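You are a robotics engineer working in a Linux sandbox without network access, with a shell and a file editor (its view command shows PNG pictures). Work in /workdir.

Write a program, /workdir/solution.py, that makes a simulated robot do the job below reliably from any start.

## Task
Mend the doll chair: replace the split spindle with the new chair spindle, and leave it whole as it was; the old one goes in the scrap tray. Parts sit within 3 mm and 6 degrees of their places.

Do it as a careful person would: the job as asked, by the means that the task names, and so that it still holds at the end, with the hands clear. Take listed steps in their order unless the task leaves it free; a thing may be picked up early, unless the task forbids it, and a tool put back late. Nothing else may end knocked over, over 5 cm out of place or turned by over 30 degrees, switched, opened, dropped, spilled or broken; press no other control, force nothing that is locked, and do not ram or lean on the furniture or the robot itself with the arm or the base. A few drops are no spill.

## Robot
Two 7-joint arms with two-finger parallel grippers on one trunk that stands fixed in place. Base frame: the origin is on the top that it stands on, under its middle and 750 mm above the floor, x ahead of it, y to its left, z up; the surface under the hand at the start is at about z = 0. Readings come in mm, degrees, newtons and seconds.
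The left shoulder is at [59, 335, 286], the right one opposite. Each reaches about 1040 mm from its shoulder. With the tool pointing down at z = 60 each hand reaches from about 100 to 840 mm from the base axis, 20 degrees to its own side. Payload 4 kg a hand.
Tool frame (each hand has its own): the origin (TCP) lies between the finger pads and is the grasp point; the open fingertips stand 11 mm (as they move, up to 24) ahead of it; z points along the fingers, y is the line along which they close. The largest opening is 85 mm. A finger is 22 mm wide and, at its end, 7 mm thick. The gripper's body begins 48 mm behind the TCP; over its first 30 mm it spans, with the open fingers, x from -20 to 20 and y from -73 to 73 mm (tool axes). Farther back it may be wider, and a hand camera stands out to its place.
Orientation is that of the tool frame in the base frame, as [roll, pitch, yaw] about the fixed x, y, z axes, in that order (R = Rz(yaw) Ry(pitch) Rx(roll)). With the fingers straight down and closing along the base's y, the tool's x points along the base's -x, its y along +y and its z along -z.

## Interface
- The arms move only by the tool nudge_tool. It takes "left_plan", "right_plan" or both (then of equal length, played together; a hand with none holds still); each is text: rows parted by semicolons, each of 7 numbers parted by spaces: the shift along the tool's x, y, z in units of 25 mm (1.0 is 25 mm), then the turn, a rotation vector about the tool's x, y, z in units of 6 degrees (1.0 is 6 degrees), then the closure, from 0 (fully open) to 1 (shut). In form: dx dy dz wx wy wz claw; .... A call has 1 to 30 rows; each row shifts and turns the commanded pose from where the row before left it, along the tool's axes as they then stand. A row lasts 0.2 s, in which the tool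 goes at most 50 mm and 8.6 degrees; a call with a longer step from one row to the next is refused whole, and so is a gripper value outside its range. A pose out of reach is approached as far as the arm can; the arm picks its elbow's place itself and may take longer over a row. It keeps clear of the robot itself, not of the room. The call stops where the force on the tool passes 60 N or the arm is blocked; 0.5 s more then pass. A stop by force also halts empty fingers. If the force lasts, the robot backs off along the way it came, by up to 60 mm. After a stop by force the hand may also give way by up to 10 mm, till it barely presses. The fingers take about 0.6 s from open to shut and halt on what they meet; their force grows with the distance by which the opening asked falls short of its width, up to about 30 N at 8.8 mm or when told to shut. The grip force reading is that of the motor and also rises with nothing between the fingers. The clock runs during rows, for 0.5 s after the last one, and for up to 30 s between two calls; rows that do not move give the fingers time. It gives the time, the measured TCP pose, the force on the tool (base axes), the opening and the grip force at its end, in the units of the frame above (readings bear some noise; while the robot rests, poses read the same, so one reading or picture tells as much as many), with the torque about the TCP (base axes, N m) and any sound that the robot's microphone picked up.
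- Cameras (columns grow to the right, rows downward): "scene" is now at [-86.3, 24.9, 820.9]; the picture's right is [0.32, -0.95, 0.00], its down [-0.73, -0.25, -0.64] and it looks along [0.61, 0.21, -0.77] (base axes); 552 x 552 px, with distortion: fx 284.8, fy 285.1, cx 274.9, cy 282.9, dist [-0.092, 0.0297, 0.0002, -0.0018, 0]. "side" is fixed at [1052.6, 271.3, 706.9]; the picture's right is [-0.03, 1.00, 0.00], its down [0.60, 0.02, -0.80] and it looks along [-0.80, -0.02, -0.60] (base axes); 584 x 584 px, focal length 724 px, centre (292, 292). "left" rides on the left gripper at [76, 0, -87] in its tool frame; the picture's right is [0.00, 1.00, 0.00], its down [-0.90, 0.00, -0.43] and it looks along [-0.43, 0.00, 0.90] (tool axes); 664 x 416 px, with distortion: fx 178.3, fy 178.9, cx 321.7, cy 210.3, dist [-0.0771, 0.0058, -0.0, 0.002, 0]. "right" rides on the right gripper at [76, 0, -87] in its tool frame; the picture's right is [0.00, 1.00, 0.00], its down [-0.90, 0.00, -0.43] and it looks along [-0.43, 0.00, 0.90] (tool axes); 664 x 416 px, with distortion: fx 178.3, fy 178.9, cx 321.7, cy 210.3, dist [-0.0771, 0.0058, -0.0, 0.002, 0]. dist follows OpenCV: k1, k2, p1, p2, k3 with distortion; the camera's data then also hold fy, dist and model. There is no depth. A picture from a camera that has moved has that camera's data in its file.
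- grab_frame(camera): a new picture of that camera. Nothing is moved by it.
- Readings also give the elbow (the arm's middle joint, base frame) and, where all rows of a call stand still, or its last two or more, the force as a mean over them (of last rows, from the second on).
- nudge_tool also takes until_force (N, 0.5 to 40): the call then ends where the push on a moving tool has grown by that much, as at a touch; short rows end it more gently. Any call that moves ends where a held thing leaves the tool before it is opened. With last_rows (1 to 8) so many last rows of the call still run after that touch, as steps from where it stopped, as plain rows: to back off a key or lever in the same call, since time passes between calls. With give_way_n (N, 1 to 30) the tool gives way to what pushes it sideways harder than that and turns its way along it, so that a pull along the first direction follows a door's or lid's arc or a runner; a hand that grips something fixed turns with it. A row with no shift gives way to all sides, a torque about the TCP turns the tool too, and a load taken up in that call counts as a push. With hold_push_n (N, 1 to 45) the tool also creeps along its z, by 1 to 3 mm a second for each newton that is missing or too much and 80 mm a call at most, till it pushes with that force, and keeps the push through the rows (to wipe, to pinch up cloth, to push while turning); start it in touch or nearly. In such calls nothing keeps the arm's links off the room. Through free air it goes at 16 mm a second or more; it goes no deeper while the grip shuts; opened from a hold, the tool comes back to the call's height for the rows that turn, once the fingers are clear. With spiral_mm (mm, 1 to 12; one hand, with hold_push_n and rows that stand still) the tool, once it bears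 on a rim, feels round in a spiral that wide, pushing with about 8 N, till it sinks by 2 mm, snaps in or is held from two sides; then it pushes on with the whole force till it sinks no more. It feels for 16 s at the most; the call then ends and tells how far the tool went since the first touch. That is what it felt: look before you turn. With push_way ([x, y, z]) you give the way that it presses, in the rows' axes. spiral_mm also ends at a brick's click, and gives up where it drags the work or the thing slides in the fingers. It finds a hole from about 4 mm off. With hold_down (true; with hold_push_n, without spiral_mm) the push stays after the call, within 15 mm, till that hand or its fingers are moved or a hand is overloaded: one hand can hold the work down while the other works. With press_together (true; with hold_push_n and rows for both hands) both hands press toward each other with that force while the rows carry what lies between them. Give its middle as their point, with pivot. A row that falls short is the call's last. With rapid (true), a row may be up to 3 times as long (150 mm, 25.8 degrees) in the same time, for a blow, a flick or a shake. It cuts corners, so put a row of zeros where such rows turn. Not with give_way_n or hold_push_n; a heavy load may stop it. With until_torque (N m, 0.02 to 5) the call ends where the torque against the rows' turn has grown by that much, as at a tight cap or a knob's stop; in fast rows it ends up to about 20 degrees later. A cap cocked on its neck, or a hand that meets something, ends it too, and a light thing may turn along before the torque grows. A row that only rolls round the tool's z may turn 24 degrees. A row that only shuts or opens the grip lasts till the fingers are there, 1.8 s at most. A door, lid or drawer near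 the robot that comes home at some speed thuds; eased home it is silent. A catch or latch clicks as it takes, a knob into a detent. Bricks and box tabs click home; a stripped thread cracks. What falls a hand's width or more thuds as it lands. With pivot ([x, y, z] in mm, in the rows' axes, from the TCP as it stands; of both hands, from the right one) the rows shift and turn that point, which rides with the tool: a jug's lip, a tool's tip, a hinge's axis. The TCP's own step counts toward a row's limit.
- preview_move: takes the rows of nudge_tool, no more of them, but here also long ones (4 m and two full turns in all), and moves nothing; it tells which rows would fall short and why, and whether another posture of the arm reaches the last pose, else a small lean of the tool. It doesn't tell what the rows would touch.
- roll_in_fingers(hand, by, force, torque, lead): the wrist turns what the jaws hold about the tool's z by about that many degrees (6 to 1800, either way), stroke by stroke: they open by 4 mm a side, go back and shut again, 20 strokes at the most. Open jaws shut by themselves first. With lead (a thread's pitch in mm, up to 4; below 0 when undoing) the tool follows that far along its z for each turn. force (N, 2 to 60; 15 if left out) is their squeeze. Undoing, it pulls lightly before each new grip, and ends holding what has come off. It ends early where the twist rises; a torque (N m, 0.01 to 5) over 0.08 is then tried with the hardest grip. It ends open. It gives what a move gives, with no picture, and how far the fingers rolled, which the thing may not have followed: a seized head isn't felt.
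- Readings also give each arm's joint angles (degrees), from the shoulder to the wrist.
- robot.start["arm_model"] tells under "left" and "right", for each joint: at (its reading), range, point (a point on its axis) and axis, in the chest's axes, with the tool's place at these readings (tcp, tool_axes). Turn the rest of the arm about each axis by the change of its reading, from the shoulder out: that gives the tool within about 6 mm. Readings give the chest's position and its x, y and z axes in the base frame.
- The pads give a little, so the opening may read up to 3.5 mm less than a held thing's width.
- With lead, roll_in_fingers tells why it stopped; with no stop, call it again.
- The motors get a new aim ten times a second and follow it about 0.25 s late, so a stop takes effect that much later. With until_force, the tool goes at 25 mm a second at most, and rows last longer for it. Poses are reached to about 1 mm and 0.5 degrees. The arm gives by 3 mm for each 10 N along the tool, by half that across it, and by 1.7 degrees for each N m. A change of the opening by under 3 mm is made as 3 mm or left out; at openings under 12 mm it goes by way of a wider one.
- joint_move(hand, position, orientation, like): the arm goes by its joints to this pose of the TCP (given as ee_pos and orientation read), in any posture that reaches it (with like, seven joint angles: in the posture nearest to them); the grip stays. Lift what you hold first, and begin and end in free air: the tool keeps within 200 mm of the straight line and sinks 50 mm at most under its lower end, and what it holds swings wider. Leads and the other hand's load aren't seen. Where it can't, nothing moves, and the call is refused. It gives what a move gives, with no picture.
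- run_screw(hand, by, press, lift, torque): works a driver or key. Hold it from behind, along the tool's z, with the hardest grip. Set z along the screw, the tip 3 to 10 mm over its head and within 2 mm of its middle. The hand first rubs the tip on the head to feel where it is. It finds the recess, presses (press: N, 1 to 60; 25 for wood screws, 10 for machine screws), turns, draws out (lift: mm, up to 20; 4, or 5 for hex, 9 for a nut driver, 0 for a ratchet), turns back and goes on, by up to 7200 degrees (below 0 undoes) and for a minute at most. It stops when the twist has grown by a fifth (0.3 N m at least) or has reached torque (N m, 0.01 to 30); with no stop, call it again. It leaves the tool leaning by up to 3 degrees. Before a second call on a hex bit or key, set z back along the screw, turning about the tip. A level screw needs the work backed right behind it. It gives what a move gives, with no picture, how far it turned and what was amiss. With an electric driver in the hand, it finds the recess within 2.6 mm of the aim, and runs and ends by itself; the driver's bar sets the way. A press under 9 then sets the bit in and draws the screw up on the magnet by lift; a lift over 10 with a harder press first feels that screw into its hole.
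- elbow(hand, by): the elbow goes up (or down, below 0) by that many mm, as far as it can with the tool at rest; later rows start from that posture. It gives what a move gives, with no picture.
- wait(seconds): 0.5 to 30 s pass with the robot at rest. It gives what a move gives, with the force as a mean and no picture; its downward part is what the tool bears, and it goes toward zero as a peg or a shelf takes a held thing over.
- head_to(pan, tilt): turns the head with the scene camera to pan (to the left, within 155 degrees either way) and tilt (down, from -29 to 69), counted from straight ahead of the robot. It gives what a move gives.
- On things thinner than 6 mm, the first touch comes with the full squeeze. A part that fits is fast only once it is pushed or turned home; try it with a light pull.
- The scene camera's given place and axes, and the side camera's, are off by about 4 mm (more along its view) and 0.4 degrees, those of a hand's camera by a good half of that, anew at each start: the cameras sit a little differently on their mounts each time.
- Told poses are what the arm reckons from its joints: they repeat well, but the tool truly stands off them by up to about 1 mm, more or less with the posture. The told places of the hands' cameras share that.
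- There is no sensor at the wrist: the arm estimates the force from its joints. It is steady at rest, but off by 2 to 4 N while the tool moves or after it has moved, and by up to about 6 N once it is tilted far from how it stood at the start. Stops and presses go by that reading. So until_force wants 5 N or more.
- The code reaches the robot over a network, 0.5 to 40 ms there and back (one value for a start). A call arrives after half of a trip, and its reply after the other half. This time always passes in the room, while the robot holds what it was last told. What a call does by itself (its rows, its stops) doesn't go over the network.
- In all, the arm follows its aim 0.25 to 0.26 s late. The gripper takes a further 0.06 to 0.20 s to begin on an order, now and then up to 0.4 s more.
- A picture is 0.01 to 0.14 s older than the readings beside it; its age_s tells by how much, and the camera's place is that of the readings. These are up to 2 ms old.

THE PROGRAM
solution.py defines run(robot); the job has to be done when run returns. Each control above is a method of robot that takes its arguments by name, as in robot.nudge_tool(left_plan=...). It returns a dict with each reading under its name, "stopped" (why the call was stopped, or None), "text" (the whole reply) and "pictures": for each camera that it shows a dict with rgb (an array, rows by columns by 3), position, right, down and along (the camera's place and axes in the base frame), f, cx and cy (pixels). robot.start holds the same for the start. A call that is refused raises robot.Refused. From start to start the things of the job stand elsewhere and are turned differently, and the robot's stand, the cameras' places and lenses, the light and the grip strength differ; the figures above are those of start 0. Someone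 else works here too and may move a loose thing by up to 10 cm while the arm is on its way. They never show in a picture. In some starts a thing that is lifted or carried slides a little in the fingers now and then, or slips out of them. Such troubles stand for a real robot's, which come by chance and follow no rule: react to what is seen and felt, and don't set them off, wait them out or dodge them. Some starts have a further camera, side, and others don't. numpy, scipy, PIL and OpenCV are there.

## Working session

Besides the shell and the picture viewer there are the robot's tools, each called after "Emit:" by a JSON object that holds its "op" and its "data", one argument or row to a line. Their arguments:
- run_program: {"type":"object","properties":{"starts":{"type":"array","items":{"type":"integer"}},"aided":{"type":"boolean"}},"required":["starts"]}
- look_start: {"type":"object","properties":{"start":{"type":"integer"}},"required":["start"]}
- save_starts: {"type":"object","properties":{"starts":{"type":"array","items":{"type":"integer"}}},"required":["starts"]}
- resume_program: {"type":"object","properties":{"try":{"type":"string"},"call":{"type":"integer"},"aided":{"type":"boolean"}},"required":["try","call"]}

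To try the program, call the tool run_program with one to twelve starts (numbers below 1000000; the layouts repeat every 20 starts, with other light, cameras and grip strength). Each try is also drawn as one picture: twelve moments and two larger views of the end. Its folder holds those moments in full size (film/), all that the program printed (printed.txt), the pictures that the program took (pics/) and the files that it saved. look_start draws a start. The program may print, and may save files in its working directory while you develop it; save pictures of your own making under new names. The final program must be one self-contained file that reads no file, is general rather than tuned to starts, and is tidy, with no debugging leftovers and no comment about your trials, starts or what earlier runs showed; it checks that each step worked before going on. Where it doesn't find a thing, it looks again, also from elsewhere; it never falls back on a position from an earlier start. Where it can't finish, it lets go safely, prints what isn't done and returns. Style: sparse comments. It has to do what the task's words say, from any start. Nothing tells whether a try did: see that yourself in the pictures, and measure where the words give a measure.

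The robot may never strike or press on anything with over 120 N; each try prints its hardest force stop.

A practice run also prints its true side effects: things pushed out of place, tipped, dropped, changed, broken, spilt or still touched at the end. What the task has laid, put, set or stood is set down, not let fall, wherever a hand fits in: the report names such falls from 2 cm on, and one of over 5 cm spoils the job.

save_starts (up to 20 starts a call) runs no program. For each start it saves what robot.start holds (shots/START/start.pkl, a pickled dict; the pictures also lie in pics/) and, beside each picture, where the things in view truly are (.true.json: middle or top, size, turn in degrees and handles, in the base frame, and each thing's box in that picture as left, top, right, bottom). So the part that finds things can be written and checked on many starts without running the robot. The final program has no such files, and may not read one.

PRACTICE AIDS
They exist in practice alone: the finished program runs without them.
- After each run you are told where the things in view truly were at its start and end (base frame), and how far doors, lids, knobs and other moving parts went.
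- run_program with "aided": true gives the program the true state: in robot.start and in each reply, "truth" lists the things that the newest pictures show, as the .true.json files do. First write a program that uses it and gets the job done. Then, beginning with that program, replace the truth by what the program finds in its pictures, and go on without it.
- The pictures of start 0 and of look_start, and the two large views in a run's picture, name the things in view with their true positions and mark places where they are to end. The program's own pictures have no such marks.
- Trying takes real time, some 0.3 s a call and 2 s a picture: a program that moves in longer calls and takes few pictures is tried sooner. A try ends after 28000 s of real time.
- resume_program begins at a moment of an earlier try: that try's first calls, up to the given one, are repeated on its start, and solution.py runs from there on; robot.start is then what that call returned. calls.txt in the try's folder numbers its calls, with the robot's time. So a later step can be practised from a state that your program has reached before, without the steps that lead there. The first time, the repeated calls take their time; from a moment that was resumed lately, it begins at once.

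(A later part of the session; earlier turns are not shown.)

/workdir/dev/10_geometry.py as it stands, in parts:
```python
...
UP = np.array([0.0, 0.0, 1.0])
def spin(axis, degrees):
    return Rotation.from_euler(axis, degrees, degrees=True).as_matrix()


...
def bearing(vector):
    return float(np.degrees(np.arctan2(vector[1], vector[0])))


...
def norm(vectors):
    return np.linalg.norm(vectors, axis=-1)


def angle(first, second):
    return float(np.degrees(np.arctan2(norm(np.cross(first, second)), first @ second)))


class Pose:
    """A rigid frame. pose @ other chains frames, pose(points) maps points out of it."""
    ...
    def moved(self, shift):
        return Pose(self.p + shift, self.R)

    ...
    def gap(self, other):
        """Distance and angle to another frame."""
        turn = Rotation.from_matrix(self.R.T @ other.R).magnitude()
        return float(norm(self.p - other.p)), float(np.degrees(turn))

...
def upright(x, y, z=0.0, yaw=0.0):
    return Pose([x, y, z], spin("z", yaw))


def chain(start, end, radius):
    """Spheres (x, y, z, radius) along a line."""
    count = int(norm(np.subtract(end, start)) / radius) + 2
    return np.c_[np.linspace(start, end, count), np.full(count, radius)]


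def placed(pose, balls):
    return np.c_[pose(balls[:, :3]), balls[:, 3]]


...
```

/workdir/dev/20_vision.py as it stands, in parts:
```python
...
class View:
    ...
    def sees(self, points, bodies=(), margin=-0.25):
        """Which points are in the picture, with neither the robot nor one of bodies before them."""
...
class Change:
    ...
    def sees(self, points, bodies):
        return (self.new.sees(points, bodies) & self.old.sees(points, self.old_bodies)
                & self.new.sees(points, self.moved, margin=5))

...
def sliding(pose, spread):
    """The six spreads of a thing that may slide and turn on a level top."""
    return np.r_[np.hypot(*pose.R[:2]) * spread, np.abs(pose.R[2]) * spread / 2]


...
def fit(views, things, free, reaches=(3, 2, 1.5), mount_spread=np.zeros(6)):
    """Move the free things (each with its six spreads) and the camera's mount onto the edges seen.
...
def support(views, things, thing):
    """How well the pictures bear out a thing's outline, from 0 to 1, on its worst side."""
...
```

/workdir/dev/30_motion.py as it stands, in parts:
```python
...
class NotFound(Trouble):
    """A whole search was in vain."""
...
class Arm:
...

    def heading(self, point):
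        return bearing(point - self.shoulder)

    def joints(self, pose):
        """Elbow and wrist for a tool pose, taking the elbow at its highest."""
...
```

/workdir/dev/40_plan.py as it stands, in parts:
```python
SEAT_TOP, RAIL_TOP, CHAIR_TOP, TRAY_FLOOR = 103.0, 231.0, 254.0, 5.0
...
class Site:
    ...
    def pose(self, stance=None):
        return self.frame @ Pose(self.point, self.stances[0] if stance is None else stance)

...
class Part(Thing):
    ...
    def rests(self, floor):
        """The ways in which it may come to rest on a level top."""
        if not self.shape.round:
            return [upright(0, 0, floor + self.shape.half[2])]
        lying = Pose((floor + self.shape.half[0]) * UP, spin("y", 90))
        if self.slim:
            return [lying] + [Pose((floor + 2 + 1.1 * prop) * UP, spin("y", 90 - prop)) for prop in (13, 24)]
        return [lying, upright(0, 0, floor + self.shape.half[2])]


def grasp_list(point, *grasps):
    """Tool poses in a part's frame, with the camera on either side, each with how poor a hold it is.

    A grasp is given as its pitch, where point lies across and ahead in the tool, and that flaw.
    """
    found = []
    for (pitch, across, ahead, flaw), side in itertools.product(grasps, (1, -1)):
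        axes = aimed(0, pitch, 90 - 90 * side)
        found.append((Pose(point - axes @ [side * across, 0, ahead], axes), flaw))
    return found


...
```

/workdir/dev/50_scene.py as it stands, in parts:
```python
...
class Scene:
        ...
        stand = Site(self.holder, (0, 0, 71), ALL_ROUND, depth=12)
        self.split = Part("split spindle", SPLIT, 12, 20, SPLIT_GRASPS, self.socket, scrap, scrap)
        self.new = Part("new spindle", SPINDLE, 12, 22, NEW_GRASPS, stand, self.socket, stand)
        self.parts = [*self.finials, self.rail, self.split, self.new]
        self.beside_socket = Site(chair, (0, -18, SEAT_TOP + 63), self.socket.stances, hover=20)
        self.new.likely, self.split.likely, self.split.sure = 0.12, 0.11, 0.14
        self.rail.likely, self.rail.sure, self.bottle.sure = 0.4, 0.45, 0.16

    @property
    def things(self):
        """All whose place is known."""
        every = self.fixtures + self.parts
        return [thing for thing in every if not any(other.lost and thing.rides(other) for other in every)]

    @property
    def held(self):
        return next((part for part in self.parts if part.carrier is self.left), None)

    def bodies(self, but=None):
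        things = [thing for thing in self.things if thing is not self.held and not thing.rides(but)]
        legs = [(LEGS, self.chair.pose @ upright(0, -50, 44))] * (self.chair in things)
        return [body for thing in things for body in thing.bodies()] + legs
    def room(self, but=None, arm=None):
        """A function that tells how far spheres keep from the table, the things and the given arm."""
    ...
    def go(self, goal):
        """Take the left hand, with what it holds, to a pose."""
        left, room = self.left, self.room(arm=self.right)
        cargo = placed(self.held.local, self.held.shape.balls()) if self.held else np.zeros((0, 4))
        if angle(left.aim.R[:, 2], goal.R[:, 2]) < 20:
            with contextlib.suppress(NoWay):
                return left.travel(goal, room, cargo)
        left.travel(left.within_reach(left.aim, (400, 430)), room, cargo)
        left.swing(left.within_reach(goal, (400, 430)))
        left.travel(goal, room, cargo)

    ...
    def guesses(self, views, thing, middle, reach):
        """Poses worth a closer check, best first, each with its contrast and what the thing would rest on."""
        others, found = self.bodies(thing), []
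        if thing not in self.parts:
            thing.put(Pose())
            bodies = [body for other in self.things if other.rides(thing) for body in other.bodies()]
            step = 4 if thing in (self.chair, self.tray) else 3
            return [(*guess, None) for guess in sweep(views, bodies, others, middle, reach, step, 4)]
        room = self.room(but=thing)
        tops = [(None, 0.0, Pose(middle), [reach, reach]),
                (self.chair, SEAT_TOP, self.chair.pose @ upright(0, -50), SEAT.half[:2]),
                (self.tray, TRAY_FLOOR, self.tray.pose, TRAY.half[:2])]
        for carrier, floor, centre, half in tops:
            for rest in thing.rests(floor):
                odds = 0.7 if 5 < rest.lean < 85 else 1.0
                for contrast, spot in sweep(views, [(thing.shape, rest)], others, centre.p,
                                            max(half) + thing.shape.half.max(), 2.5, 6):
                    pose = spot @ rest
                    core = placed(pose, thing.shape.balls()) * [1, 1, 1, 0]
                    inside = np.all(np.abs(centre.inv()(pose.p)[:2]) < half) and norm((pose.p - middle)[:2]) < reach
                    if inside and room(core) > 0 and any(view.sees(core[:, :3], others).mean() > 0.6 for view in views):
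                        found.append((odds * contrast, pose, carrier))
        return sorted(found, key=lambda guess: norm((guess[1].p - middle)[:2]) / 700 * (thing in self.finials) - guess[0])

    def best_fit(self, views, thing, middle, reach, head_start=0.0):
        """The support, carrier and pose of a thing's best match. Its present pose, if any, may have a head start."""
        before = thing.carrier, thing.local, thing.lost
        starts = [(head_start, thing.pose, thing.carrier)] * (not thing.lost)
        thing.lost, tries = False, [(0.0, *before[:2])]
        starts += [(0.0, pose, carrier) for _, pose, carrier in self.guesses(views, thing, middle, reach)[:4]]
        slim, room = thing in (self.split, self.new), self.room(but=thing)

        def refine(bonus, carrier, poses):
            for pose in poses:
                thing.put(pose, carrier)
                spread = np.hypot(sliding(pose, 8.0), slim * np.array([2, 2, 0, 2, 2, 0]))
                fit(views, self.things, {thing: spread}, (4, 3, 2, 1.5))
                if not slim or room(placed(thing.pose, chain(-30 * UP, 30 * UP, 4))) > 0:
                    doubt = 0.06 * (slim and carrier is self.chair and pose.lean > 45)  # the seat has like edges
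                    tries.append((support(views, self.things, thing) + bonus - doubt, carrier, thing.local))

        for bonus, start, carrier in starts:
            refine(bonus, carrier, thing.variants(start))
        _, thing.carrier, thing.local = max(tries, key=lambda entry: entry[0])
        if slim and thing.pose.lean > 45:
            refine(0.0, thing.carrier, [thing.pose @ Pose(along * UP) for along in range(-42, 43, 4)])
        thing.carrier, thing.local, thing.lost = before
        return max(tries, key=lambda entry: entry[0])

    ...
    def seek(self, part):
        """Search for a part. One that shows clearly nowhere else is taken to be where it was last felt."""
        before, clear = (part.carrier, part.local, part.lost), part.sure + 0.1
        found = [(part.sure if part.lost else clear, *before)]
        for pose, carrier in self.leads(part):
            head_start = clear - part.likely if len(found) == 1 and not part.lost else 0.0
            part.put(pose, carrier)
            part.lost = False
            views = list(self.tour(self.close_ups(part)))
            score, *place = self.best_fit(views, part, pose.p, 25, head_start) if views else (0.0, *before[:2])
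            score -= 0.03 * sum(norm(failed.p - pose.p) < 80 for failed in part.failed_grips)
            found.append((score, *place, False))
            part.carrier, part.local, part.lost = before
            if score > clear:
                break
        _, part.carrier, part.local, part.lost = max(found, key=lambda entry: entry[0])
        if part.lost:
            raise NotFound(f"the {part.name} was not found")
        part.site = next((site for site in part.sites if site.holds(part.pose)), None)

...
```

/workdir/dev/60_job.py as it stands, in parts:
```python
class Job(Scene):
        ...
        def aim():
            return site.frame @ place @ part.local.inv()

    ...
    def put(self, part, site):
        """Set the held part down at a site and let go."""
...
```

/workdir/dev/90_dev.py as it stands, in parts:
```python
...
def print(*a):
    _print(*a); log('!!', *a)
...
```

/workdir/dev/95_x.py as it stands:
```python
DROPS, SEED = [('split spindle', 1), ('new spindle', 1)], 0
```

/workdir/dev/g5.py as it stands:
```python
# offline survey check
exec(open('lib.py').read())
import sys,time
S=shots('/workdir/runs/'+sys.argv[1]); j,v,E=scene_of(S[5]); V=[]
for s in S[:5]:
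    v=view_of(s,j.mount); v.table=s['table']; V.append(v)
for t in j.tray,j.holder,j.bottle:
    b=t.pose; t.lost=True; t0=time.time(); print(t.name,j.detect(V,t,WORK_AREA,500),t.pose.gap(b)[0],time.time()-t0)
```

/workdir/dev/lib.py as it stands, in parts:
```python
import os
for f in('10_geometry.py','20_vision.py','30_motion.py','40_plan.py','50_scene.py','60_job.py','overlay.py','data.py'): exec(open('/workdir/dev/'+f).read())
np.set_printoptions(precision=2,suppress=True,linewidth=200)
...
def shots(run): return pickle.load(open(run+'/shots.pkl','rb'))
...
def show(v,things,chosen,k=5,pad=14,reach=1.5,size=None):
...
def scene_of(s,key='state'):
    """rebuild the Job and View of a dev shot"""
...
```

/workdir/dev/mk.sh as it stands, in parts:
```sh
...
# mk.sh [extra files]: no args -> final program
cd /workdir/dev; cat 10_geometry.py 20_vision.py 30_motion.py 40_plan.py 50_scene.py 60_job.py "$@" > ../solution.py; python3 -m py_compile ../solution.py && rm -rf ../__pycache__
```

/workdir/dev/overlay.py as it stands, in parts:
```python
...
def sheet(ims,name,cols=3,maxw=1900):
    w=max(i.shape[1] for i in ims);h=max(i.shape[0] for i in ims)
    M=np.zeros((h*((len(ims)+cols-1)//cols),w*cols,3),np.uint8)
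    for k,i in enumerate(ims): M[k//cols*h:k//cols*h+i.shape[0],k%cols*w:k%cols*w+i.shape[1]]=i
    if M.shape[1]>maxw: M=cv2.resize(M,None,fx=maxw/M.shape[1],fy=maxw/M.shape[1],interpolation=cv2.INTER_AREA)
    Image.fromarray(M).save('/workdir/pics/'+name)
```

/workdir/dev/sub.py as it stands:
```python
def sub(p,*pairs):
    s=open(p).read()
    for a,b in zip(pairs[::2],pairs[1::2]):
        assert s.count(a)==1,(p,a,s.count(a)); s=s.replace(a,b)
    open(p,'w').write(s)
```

```bash
cd /workdir/dev; cat > g11.py <<'EOF'
# close-up scores of lying spindles: g11.py half
exec(open('lib.py').read())
import sys,time
L=[]
for run in '028_start43 028_start53 026_start43 026_start52 026_start51 026_start48 031_start53 031_start43 028_start48 028_start51'.split()+[r[14:] for r in sorted(glob.glob('/workdir/runs/03[2-9]_*'))]*(len(sys.argv)>2):
    S=shots('/workdir/runs/'+run); seen=[]
    for k,s in enumerate(S[:-1]):
        if not s['tag'].endswith('spindle') or not s['tag'].startswith('seek') or S[k+1]['tag']!=s['tag']: continue
        j,v,E=scene_of(s); j2,v2,E2=scene_of(S[k+1]); name=s['tag'].split()[1]; part=getattr(j,name); p2=getattr(j2,name)
        if part.lost or p2.lost or norm(part.pose.p-p2.pose.p)>.1 or any(norm(part.pose.p-q)<2 for q in seen): continue
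        seen.append(part.pose.p)
        T=[np.array(t['centre']) for q in S[k:k+2] for t in q['truth'] if t['name']==('split spindle' if name=='split' else 'chair spindle') and t['centre'][2]<150]
        if T: L.append((run,k,j,part,[v,v2],T[0]))
for run,k,j,part,V,T in L[int(sys.argv[1])::2]:
    lead=part.pose.p; t0=time.time()
    sc,c,l=j.best_fit(V,part,lead,25); part.carrier,part.local=c,l
    print(run[1:3],run[-2:],k,part.name[:3],f'off {norm(T-lead):3.0f} z{lead[2]:3.0f} tz{T[2]:3.0f}  {sc:.2f} lean {part.pose.lean:.0f} e {norm(T-part.pose.p):3.0f} {time.time()-t0:.0f}s',flush=True)
EOF
export OMP_NUM_THREADS=1; (python3 g11.py 0 > o0.txt 2>&1 &  python3 g11.py 1 > o1.txt 2>&1; wait); sort o0.txt o1.txt > base.txt
python3 - <<'EOF'
from sub import sub
sub('50_scene.py','''            refine(0.0, thing.carrier, [thing.pose @ Pose(along * UP) for along in range(-42, 43, 4)])
''','''            floor = {self.chair: SEAT_TOP, self.tray: TRAY_FLOOR}.get(thing.carrier, 0.0)
            line = upright(*thing.pose.p[:2], 0, bearing(thing.pose.R[:, 2]))
            refine(0.0, thing.carrier, [bedded(line @ upright(along, 0, floor), room) for along in range(-48, 49, 4)])
''')
sub('40_plan.py','''            return [lying] + [Pose((floor + 2 + 1.1 * prop) * UP, spin("y", 90 - prop)) for prop in (13, 24)]
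''','''            return [lying] + [propped(slope).moved(floor * UP) for slope in (13, 24)]
''','''def grasp_list(''','''def propped(slope):
    """A spindle that lies along x with one end on the ground."""
    return Pose(max(7, 2 + 1.1 * abs(slope)) * UP, spin("y", 90 - slope))


def bedded(ground, room):
    """A spindle laid along the ground's x, propped up on whatever is in its way."""
    poses = [ground @ propped(slope) for slope in sorted(range(-30, 31, 2), key=abs)]
    return poses[np.argmax(room(np.array([placed(pose, chain(-45 * UP, 45 * UP, 4)) for pose in poses])) > 0)]


def grasp_list(''')
EOF
(python3 g11.py 0 > o0.txt 2>&1 &  python3 g11.py 1 > o1.txt 2>&1; wait); sort o0.txt o1.txt | cut -d' ' -f5- | sed 's/.*tz *[0-9]* //' | paste base.txt -
```

```text
Still running in the background as job /tmp/bash_jobs.1000/effe9483cbc6 (pid 8521).
```

```bash
cat /tmp/bash_jobs.1000/effe9483cbc6/stdout /tmp/bash_jobs.1000/effe9483cbc6/stderr | cut -c1-110
```

```text
26 43 24 spl off   2 z 12 tz 12  0.23 lean 90 e   1 6s	 0.23 lean 90 e   1 8s
26 43 28 new off 196 z154 tz 17  0.17 lean 77 e 173 10s	 0.17 lean 89 e 173 13s
26 43 32 new off  35 z  7 tz 17  0.60 lean 78 e   1 8s	 0.60 lean 77 e   1 11s
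26 43 34 new off 328 z 12 tz 17  0.03 lean 90 e 312 6s	 0.03 lean 72 e 309 9s
26 43 39 new off 210 z110 tz 17  0.05 lean 88 e 204 9s	 0.04 lean 90 e 198 11s
26 43 45 new off 328 z 12 tz 17  0.02 lean 90 e 320 6s	 0.04 lean 72 e 322 9s
26 43 50 new off  33 z  7 tz 17  0.65 lean 77 e   1 10s	 0.67 lean 77 e   1 13s
26 48 24 spl off   3 z 12 tz 12  0.26 lean 90 e   1 6s	 0.26 lean 90 e   1 8s
26 48 28 new off 177 z 71 tz  7  0.03 lean 8 e 176 5s	 0.03 lean 8 e 176 7s
26 48 30 new off 262 z154 tz  7  0.24 lean 90 e 214 11s	 0.24 lean 90 e 215 14s
26 48 33 new off 266 z153 tz  7  0.25 lean 90 e 252 11s	 0.24 lean 90 e 253 13s
26 51 24 spl off   9 z  7 tz  7  0.23 lean 90 e   2 6s	 0.23 lean 90 e   2 8s
26 51 29 spl off  22 z  7 tz  7  0.20 lean 89 e  13 6s	 0.20 lean 90 e  13 7s
26 51 31 spl off  44 z  7 tz  7  0.18 lean 90 e  59 7s	 0.18 lean 90 e  60 9s
26 51 35 spl off  12 z  7 tz  7  0.21 lean 89 e   3 6s	 0.21 lean 90 e   3 8s
26 51 37 spl off  23 z  7 tz  7  0.22 lean 89 e  13 6s	 0.22 lean 90 e  13 7s
26 51 46 spl off   6 z  7 tz  7  0.25 lean 89 e   2 6s	 0.25 lean 89 e   2 8s
26 51 48 spl off  29 z  7 tz  7  0.22 lean 90 e   1 6s	 0.23 lean 90 e   1 8s
26 51 50 spl off  36 z  7 tz  7  0.23 lean 89 e   2 5s	 0.22 lean 90 e   1 7s
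26 51 57 spl off   7 z  7 tz  7  0.21 lean 89 e   1 6s	 0.21 lean 89 e   1 8s
26 51 59 spl off  31 z  7 tz  7  0.17 lean 89 e   6 6s	 0.16 lean 89 e   7 8s
26 51 61 spl off  34 z  7 tz  7  0.21 lean 90 e  31 6s	 0.20 lean 90 e  31 8s
26 52 24 spl off 294 z  7 tz 12  0.07 lean 90 e 293 7s	 0.07 lean 90 e 293 10s
26 52 26 spl off 313 z  7 tz 12  0.07 lean 90 e 321 7s	 0.07 lean 90 e 321 10s
26 52 28 spl off 280 z  7 tz 12  0.07 lean 90 e 266 7s	 0.07 lean 90 e 285 10s
26 52 30 spl off  11 z 12 tz 12  0.21 lean 90 e   1 6s	 0.21 lean 90 e   1 8s
26 52 35 spl off  16 z 12 tz 12  0.20 lean 90 e   1 6s	 0.20 lean 90 e   1 8s
26 52 37 spl off 190 z110 tz 12  0.04 lean 90 e 215 8s	 0.05 lean 75 e 230 11s
26 52 45 spl off 278 z  7 tz 12  0.07 lean 90 e 275 7s	 0.07 lean 90 e 275 9s
26 52 47 spl off   9 z 12 tz 12  0.22 lean 90 e   1 6s	 0.21 lean 90 e   1 9s
26 52 54 spl off 291 z  7 tz 12  0.07 lean 90 e 292 7s	 0.07 lean 90 e 292 10s
26 52 56 spl off 307 z  7 tz 12  0.06 lean 90 e 330 7s	 0.06 lean 90 e 295 11s
26 52 58 spl off 277 z  7 tz 12  0.07 lean 90 e 261 7s	 0.07 lean 90 e 271 9s
26 52 60 spl off  12 z 12 tz 12  0.19 lean 90 e   1 6s	 0.19 lean 90 e   1 8s
26 52 73 spl off   7 z 12 tz 12  0.21 lean 90 e   1 6s	 0.21 lean 90 e   1 8s
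26 52 77 new off 182 z 71 tz  7  0.04 lean 8 e 188 4s	 0.04 lean 8 e 188 5s
26 52 81 new off  18 z  7 tz  7  0.57 lean 90 e   1 7s	 0.57 lean 90 e   1 11s
28 43 105 spl off  99 z  7 tz  7  0.13 lean 89 e  94 5s	 0.13 lean 89 e 128 7s
28 43 112 spl off 283 z131 tz  7  0.06 lean 67 e 283 8s	 0.06 lean 67 e 283 11s
28 43 114 spl off 141 z 28 tz  7  0.05 lean 66 e 133 5s	 0.05 lean 66 e 133 6s
28 43 24 spl off  14 z  7 tz  7  0.19 lean 90 e   1 7s	 0.18 lean 90 e   0 8s
28 43 26 spl off 308 z110 tz  7  0.04 lean 90 e 276 10s	 0.09 lean 76 e 271 10s
28 43 28 spl off 271 z131 tz  7  0.08 lean 66 e 269 10s	 0.08 lean 66 e 269 10s
28 43 33 spl off  42 z  7 tz  7  0.16 lean 90 e   3 7s	 0.15 lean 90 e  26 8s
28 43 37 spl off 343 z154 tz  7  0.05 lean 8 e 349 9s	 0.05 lean 8 e 349 9s
28 43 41 spl off  12 z  7 tz  7  0.14 lean 89 e  13 8s	 0.17 lean 83 e  32 8s
28 43 50 spl off  39 z 28 tz  7  0.16 lean 66 e  31 6s	 0.22 lean 90 e   2 8s
28 43 68 spl off  40 z  7 tz  7  0.12 lean 89 e  45 6s	 0.12 lean 90 e  45 7s
28 43 72 spl off  20 z  7 tz  7  0.22 lean 90 e   1 6s	 0.21 lean 90 e   1 8s
28 43 74 spl off 106 z  7 tz  7  0.10 lean 89 e  91 5s	 0.10 lean 90 e  91 7s
28 43 76 spl off 311 z131 tz  7  0.05 lean 66 e 310 8s	 0.10 lean 77 e 277 10s
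28 43 81 spl off 274 z131 tz  7  0.01 lean 66 e 314 8s	 0.06 lean 72 e 307 10s
28 43 88 spl off  19 z  7 tz  7  0.19 lean 90 e   0 6s	 0.19 lean 90 e   0 8s
28 43 97 spl off 269 z119 tz  7  0.04 lean 77 e 277 8s	 0.03 lean 66 e 236 10s
28 48 26 new off 164 z 71 tz117  0.03 lean 8 e 172 8s	 0.03 lean 8 e 172 9s
28 48 28 new off  71 z154 tz117  0.20 lean 90 e  83 10s	 0.19 lean 90 e  83 12s
28 48 32 new off  31 z110 tz117  0.34 lean 79 e   1 10s	 0.32 lean 79 e   1 12s
28 48 34 new off  47 z131 tz117  0.04 lean 66 e  15 10s	 0.03 lean 90 e  38 12s
28 48 39 new off  29 z131 tz117  0.39 lean 79 e   2 10s	 0.41 lean 80 e   1 12s
28 51 28 new off 141 z 71 tz  7  0.10 lean 65 e 106 7s	 0.09 lean 76 e  76 9s
28 51 32 new off   2 z  7 tz  7  0.68 lean 90 e   1 9s	 0.68 lean 90 e   1 10s
28 53 24 spl off  28 z  7 tz 24  0.07 lean 89 e  31 6s	 0.07 lean 89 e  31 7s
28 53 26 spl off 314 z131 tz 24  0.10 lean 67 e 324 9s	 0.09 lean 70 e 325 12s
28 53 28 spl off  33 z 33 tz 24  0.22 lean 68 e   1 6s	 0.20 lean 67 e   2 7s
31 43 24 spl off 254 z110 tz 19  0.10 lean 89 e 255 9s	 0.08 lean 90 e 255 10s
31 43 26 spl off  26 z  7 tz 19  0.13 lean 89 e  50 7s	 0.12 lean 90 e  50 8s
31 43 28 spl off 305 z131 tz 19  0.03 lean 66 e 299 10s	 0.05 lean 62 e 261 11s
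31 43 33 spl off  22 z 28 tz 19  0.16 lean 66 e  11 7s	 0.15 lean 66 e   9 8s
31 43 47 new off 164 z154 tz  7  0.21 lean 65 e 131 12s	 0.21 lean 65 e 131 14s
31 43 51 new off   2 z  7 tz  7  0.62 lean 90 e   0 10s	 0.62 lean 90 e   0 11s
31 53 24 spl off  20 z  7 tz 22  0.07 lean 90 e  45 6s	 0.08 lean 64 e  26 7s
31 53 26 spl off 305 z110 tz 22  0.00 lean 90 e 305 10s	 0.00 lean 90 e 305 12s
31 53 28 spl off 291 z131 tz 22  0.02 lean 66 e 281 10s	 0.02 lean 66 e 282 11s
31 53 35 spl off  23 z  7 tz 22  0.08 lean 90 e  23 6s	 0.08 lean 66 e  27 7s
31 53 37 spl off 282 z110 tz 22  0.11 lean 88 e 273 11s	 0.10 lean 89 e 306 12s
31 53 39 spl off 190 z  7 tz 22  0.09 lean 89 e 232 6s	 0.09 lean 90 e 254 8s
31 53 46 spl off  33 z  7 tz 22  0.08 lean 89 e  45 6s	 0.08 lean 70 e  17 7s
31 53 48 spl off 306 z131 tz 22  0.02 lean 66 e 312 10s	 0.01 lean 80 e 309 13s
31 53 53 spl off  14 z 28 tz 22  0.12 lean 66 e  15 7s	 0.12 lean 70 e   7 9s
31 53 57 spl off  30 z  7 tz 22  0.08 lean 90 e  58 6s	 0.08 lean 90 e  59 7s
31 53 61 spl off 143 z 28 tz 22  0.07 lean 90 e 148 7s	 0.07 lean 90 e 189 8s
31 53 66 spl off  17 z 28 tz 22  0.08 lean 66 e  18 8s	 0.08 lean 66 e  18 8s
```

```bash
cd /workdir/dev; cat > g12.py <<'EOF'
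exec(open('lib.py').read())
import sys
ims=[]
for a in sys.argv[1:]:
    run,ks=a.split(':'); S=shots('/workdir/runs/'+run)
    for k in map(int,ks.split(',')):
        j,v,E=scene_of(S[k]); v2=scene_of(S[k+1])[1]; t=[t for t in S[k]['truth']+S[k+1]['truth'] if t['name']=='split spindle'][0]; p=j.split; p.lost=False
        R=[]
        for sg in(1,-1):
            p.put(upright(*t['centre'],t['yaw']-90)@Pose(R=spin('y',sg*t['tilt']))); a=support([v,v2],j.things,p); b=p.pose
            fit([v,v2],j.things,{p:np.hypot(sliding(p.pose,8.),[2,2,0,2,2,0])},(4,3,2,1.5)); R.append((a,support([v,v2],j.things,p),b.gap(p.pose),b))
        r=max(R,key=lambda r:r[0]); print(run,k,np.round(r[:2],2),np.round(r[2],1),t['yaw'],t['tilt']); p.put(r[3])
        ims+=[show(w,j.things,[p],size=380) for w in(v,v2)]
sheet(ims,'d2.png',4)
EOF
python3 g12.py 031_start53:24,53 031_start43:26,33
```

```text
031_start53 24 [0.17 0.19] [0.9 0.8] 67.0 72
031_start53 53 [0.11 0.17] [1.5 1.3] 67.0 72
031_start43 26 [0.08 0.14] [2.9 3.9] 76.0 75
031_start43 33 [0.13 0.13] [3.4 3.9] 76.0 75
```

View /workdir/pics/d2.png

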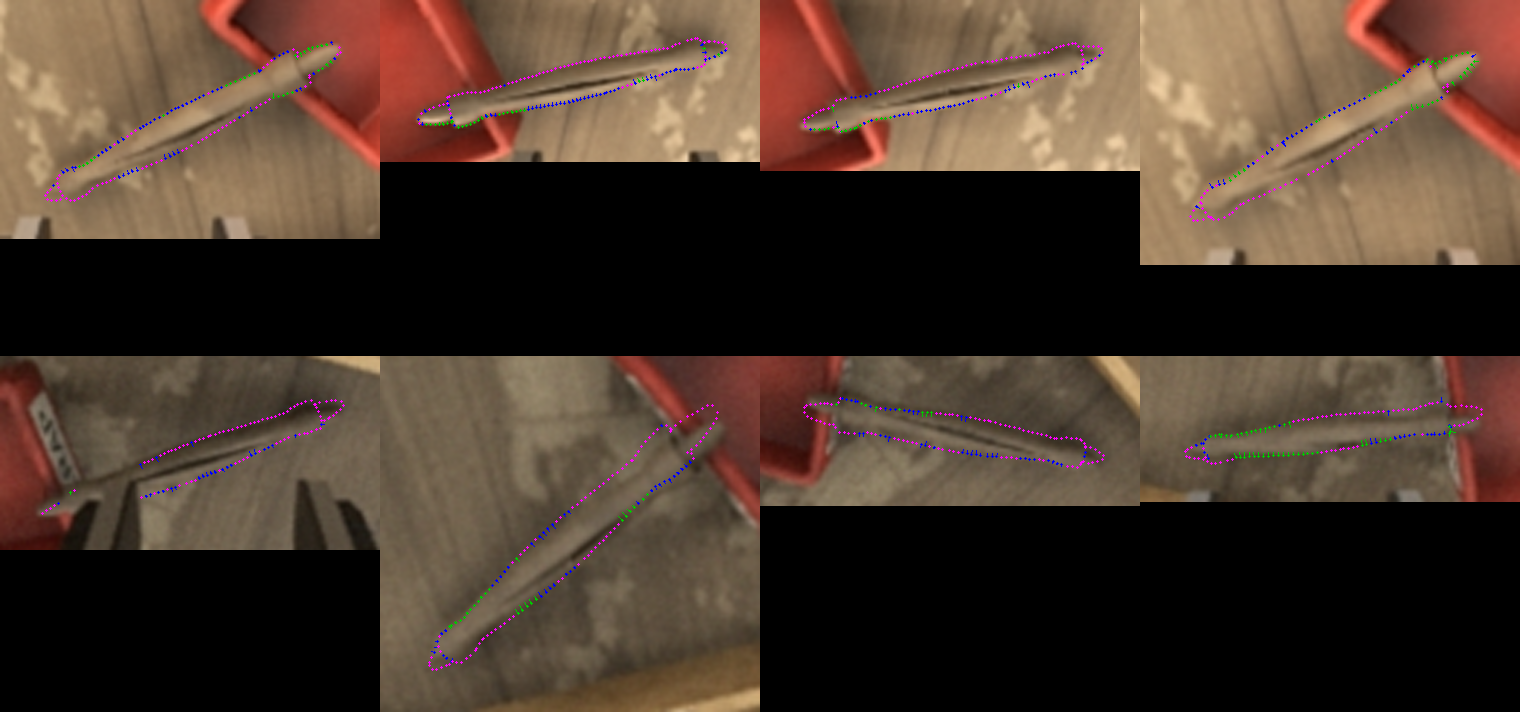

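```bash
cd /workdir/dev; python3 - <<'EOF'
from sub import sub
sub('g11.py',"if T: L.append(","if T and norm(T[0]-part.pose.p)<60 and (T[0][2]>14 or run=='028_start43'): L.append(")
sub('50_scene.py','''                odds = 0.7 if 5 < rest.lean < 85 else 1.0
''','','''max(half) + thing.shape.half.max(), 2.5, 6):''','''max(half) + thing.shape.half.max(), 2.5, 8):''',
'''                    if inside and room(core) > 0 and any(view.sees(core[:, :3], others).mean() > 0.6 for view in views):
                        found.append((odds * contrast, pose, carrier))''','''                    steady = not 5 < rest.lean < 85 or room(core[len(core) // 2:]) < 10
                    seen = any(view.sees(core[:, :3], others).mean() > 0.6 for view in views)
                    if inside and steady and seen and room(core) > 0:
                        found.append((contrast, pose, carrier))''')
sub('40_plan.py','for slope in (13, 24)]','for slope in (11, 17, 24)]')
EOF
export OMP_NUM_THREADS=1; (python3 g11.py 0 > o0.txt 2>&1 &  python3 g11.py 1 > o1.txt 2>&1; wait); sort o0.txt o1.txt
```

```text
26 43 32 new off  35 z  7 tz 17  0.60 lean 77 e   1 12s
26 43 50 new off  33 z  7 tz 17  0.67 lean 77 e   1 15s
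28 43 24 spl off  14 z  7 tz  7  0.18 lean 90 e   0 10s
28 43 33 spl off  42 z  7 tz  7  0.15 lean 90 e  26 11s
28 43 41 spl off  12 z  7 tz  7  0.17 lean 83 e  32 10s
28 43 50 spl off  39 z 28 tz  7  0.21 lean 89 e   2 10s
28 43 68 spl off  40 z  7 tz  7  0.12 lean 90 e  45 9s
28 43 72 spl off  20 z  7 tz  7  0.21 lean 90 e   1 9s
28 43 88 spl off  19 z  7 tz  7  0.19 lean 90 e   0 9s
28 48 32 new off  31 z110 tz117  0.35 lean 79 e   0 14s
28 48 34 new off  47 z131 tz117  0.03 lean 90 e  38 16s
28 48 39 new off  29 z131 tz117  0.41 lean 80 e   1 15s
28 53 24 spl off  28 z  7 tz 24  0.13 lean 70 e   2 10s
28 53 28 spl off  33 z 33 tz 24  0.20 lean 67 e   2 10s
31 43 26 spl off  26 z  7 tz 19  0.17 lean 73 e   3 9s
31 43 33 spl off  22 z 28 tz 19  0.15 lean 90 e  13 10s
31 53 24 spl off  20 z  7 tz 22  0.08 lean 64 e  26 9s
31 53 35 spl off  23 z  7 tz 22  0.19 lean 72 e   6 9s
31 53 46 spl off  33 z  7 tz 22  0.08 lean 70 e  17 9s
31 53 53 spl off  14 z 28 tz 22  0.12 lean 70 e   7 9s
31 53 57 spl off  30 z  7 tz 22  0.08 lean 90 e  59 9s
31 53 66 spl off  17 z 28 tz 22  0.08 lean 66 e  18 10s
```

```bash
cd /workdir/dev; sed -i 's/j.best_fit(V,part,lead,25)/j.best_fit(V,part,lead,42)/' g11.py; export OMP_NUM_THREADS=1; (python3 g11.py 0 > o0.txt 2>&1 &  python3 g11.py 1 > o1.txt 2>&1; wait); sort o0.txt o1.txt; cat > h7.py <<'EOF'
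exec(open('lib.py').read())
for run in sorted(glob.glob('/workdir/runs/029_*'))+sorted(glob.glob('/workdir/runs/031_start53')):
    D=[]
    for s in shots(run):
        a=Arm(None,'left',s['readings']); D.append(norm(a.joints(a.pose)[0]-s['readings']['left_elbow']))
    print(run[-2:],np.percentile(D,[50,90,100]).round(),np.argmax(D),len(D))
EOF
python3 h7.py
```

```text
26 43 32 new off  35 z  7 tz 17  0.60 lean 77 e   1 13s
26 43 50 new off  33 z  7 tz 17  0.67 lean 77 e   1 16s
28 43 24 spl off  14 z  7 tz  7  0.18 lean 90 e   0 11s
28 43 33 spl off  42 z  7 tz  7  0.11 lean 90 e  72 11s
28 43 41 spl off  12 z  7 tz  7  0.17 lean 83 e  32 12s
28 43 50 spl off  39 z 28 tz  7  0.21 lean 89 e   2 10s
28 43 68 spl off  40 z  7 tz  7  0.13 lean 89 e  98 11s
28 43 72 spl off  20 z  7 tz  7  0.21 lean 90 e   1 10s
28 43 88 spl off  19 z  7 tz  7  0.19 lean 90 e   0 11s
28 48 32 new off  31 z110 tz117  0.33 lean 80 e   1 16s
28 48 34 new off  47 z131 tz117  0.43 lean 81 e   0 18s
28 48 39 new off  29 z131 tz117  0.41 lean 79 e   1 15s
28 53 24 spl off  28 z  7 tz 24  0.13 lean 68 e   2 11s
28 53 28 spl off  33 z 33 tz 24  0.20 lean 67 e   2 10s
31 43 26 spl off  26 z  7 tz 19  0.17 lean 73 e   3 11s
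31 43 33 spl off  22 z 28 tz 19  0.15 lean 90 e  13 10s
31 53 24 spl off  20 z  7 tz 22  0.08 lean 90 e  43 9s
31 53 35 spl off  23 z  7 tz 22  0.08 lean 66 e  27 9s
31 53 46 spl off  33 z  7 tz 22  0.08 lean 70 e  17 9s
31 53 53 spl off  14 z 28 tz 22  0.12 lean 70 e   7 9s
31 53 57 spl off  30 z  7 tz 22  0.08 lean 90 e  59 10s
31 53 66 spl off  17 z 28 tz 22  0.08 lean 66 e  18 11s
54 [ 13.  91. 104.] 10 41
55 [12. 27. 64.] 2 41
56 [ 14.  70. 167.] 27 45
57 [ 27.  81. 131.] 4 41
58 [ 21. 116. 150.] 4 41
59 [ 20. 180. 219.] 4 41
60 [ 35.  56. 106.] 4 41
61 [ 41.  85. 144.] 4 43
62 [11. 26. 36.] 30 41
63 [  9.  44. 108.] 49 81
64 [23. 39. 48.] 17 42
65 [ 19. 125. 142.] 10 43
53 [ 45. 193. 322.] 40 68
```

```bash
cd /workdir/dev; grep -n "bedded\|steady" *0_*.py | cut -c1-150; python3 - <<'EOF'
from sub import sub
sub('50_scene.py','''            floor = {self.chair: SEAT_TOP, self.tray: TRAY_FLOOR}.get(thing.carrier, 0.0)
            line = upright(*thing.pose.p[:2], 0, bearing(thing.pose.R[:, 2]))
            refine(0.0, thing.carrier, [bedded(line @ upright(along, 0, floor), room) for along in range(-48, 49, 4)])
''','''            floor = {self.chair: SEAT_TOP, self.tray: TRAY_FLOOR}.get(thing.carrier, 0.0)
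            line = upright(*thing.pose.p[:2], 0, bearing(thing.pose.R[:, 2]))
            refine(0.0, thing.carrier, [bedded(line @ upright(along, 0, floor), room) for along in range(-48, 49, 4)])
''')
EOF
sed -n '/def guesses/,/def detect/p' 50_scene.py
```

```text
40_plan.py:82:def bedded(ground, room):
50_scene.py:191:                    steady = not 5 < rest.lean < 85 or room(core[len(core) // 2:]) < 10
50_scene.py:193:                    if inside and steady and seen and room(core) > 0:
50_scene.py:220:            refine(0.0, thing.carrier, [bedded(line @ upright(along, 0, floor), room) for along in range(-48, 49, 4)])
    def guesses(self, views, thing, middle, reach):
        """Poses worth a closer check, best first, each with its contrast and what the thing would rest on."""
        others, found = self.bodies(thing), []
        if thing not in self.parts:
            thing.put(Pose())
            bodies = [body for other in self.things if other.rides(thing) for body in other.bodies()]
            step = 4 if thing in (self.chair, self.tray) else 3
            return [(*guess, None) for guess in sweep(views, bodies, others, middle, reach, step, 4)]
        room = self.room(but=thing)
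        tops = [(None, 0.0, Pose(middle), [reach, reach]),
                (self.chair, SEAT_TOP, self.chair.pose @ upright(0, -50), SEAT.half[:2]),
                (self.tray, TRAY_FLOOR, self.tray.pose, TRAY.half[:2])]
        for carrier, floor, centre, half in tops:
            for rest in thing.rests(floor):
                for contrast, spot in sweep(views, [(thing.shape, rest)], others, centre.p,
                                            max(half) + thing.shape.half.max(), 2.5, 8):
                    pose = spot @ rest
                    core = placed(pose, thing.shape.balls()) * [1, 1, 1, 0]
                    inside = np.all(np.abs(centre.inv()(pose.p)[:2]) < half) and norm((pose.p - middle)[:2]) < reach
                    steady = not 5 < rest.lean < 85 or room(core[len(core) // 2:]) < 10
                    seen = any(view.sees(core[:, :3], others).mean() > 0.6 for view in views)
                    if inside and steady and seen and room(core) > 0:
                        found.append((contrast, pose, carrier))
        return sorted(found, key=lambda guess: norm((guess[1].p - middle)[:2]) / 700 * (thing in self.finials) - guess[0])

    def best_fit(self, views, thing, middle, reach, head_start=0.0):
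        """The support, carrier and pose of a thing's best match. Its present pose, if any, may have a head start."""
        before = thing.carrier, thing.local, thing.lost
        starts = [(head_start, thing.pose, thing.carrier)] * (not thing.lost)
        thing.lost, tries = False, [(0.0, *before[:2])]
        starts += [(0.0, pose, carrier) for _, pose, carrier in self.guesses(views, thing, middle, reach)[:4]]
        slim, room = thing in (self.split, self.new), self.room(but=thing)

        def refine(bonus, carrier, poses):
            for pose in poses:
                thing.put(pose, carrier)
                spread = np.hypot(sliding(pose, 8.0), slim * np.array([2, 2, 0, 2, 2, 0]))
                fit(views, self.things, {thing: spread}, (4, 3, 2, 1.5))
                if not slim or room(placed(thing.pose, chain(-30 * UP, 30 * UP, 4))) > 0:
                    doubt = 0.06 * (slim and carrier is self.chair and pose.lean > 45)  # the seat has like edges
                    tries.append((support(views, self.things, thing) + bonus - doubt, carrier, thing.local))

        for bonus, start, carrier in starts:
            refine(bonus, carrier, thing.variants(start))
        _, thing.carrier, thing.local = max(tries, key=lambda entry: entry[0])
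        if slim and thing.pose.lean > 45:
            floor = {self.chair: SEAT_TOP, self.tray: TRAY_FLOOR}.get(thing.carrier, 0.0)
            line = upright(*thing.pose.p[:2], 0, bearing(thing.pose.R[:, 2]))
            refine(0.0, thing.carrier, [bedded(line @ upright(along, 0, floor), room) for along in range(-48, 49, 4)])
        thing.carrier, thing.local, thing.lost = before
        return max(tries, key=lambda entry: entry[0])

    def detect(self, views, thing, middle, reach):
```

```bash
cd /workdir/dev; python3 - <<'EOF'
from sub import sub
sub('50_scene.py','''        if part.lost:
            raise NotFound(f"the {part.name} was not found")''','''        if part.lost:
            part.sure *= 0.8
            raise NotFound(f"the {part.name} was not found")''',
'self.best_fit(views, part, pose.p, 25, head_start)','self.best_fit(views, part, pose.p, 30, head_start)',
'''        if angle(left.aim.R[:, 2], goal.R[:, 2]) < 20:
''','''        if angle(left.aim.R[:, 2], goal.R[:, 2]) < 20 and not left.wound_up:
''')
sub('30_motion.py','''    def heading(self, point):''','''    @property
    def wound_up(self):
        """Whether the elbow has drifted far from its highest place."""
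        return norm(self.joints(self.pose)[0] - self.readings[self.side + "_elbow"]) > 230

    def heading(self, point):''')
EOF
echo "DROPS, SEED = [('finial', 1), ('finial', 4), ('crest rail', 1), ('new spindle', 1)], 1" > 95_x.py; export OMP_NUM_THREADS=1; python3 g5.py 029_start54; python3 f2.py 0 10; ./mk.sh 90_dev.py 95_x.py
```

```text
scrap tray True 8.261873662006925e-13 2.402254819869995
spindle holder True 2.4116620165382783e-13 10.143938541412354
oil bottle True 0.1833343318512557 11.555081129074097
0 rows 812 slack 8.8 tolls [11. 12. 13.]  [554. 246.   0.] 54
10 rows 808 slack 1.1 tolls [11. 12. 13.]  [528. 442.   0.] 72
```

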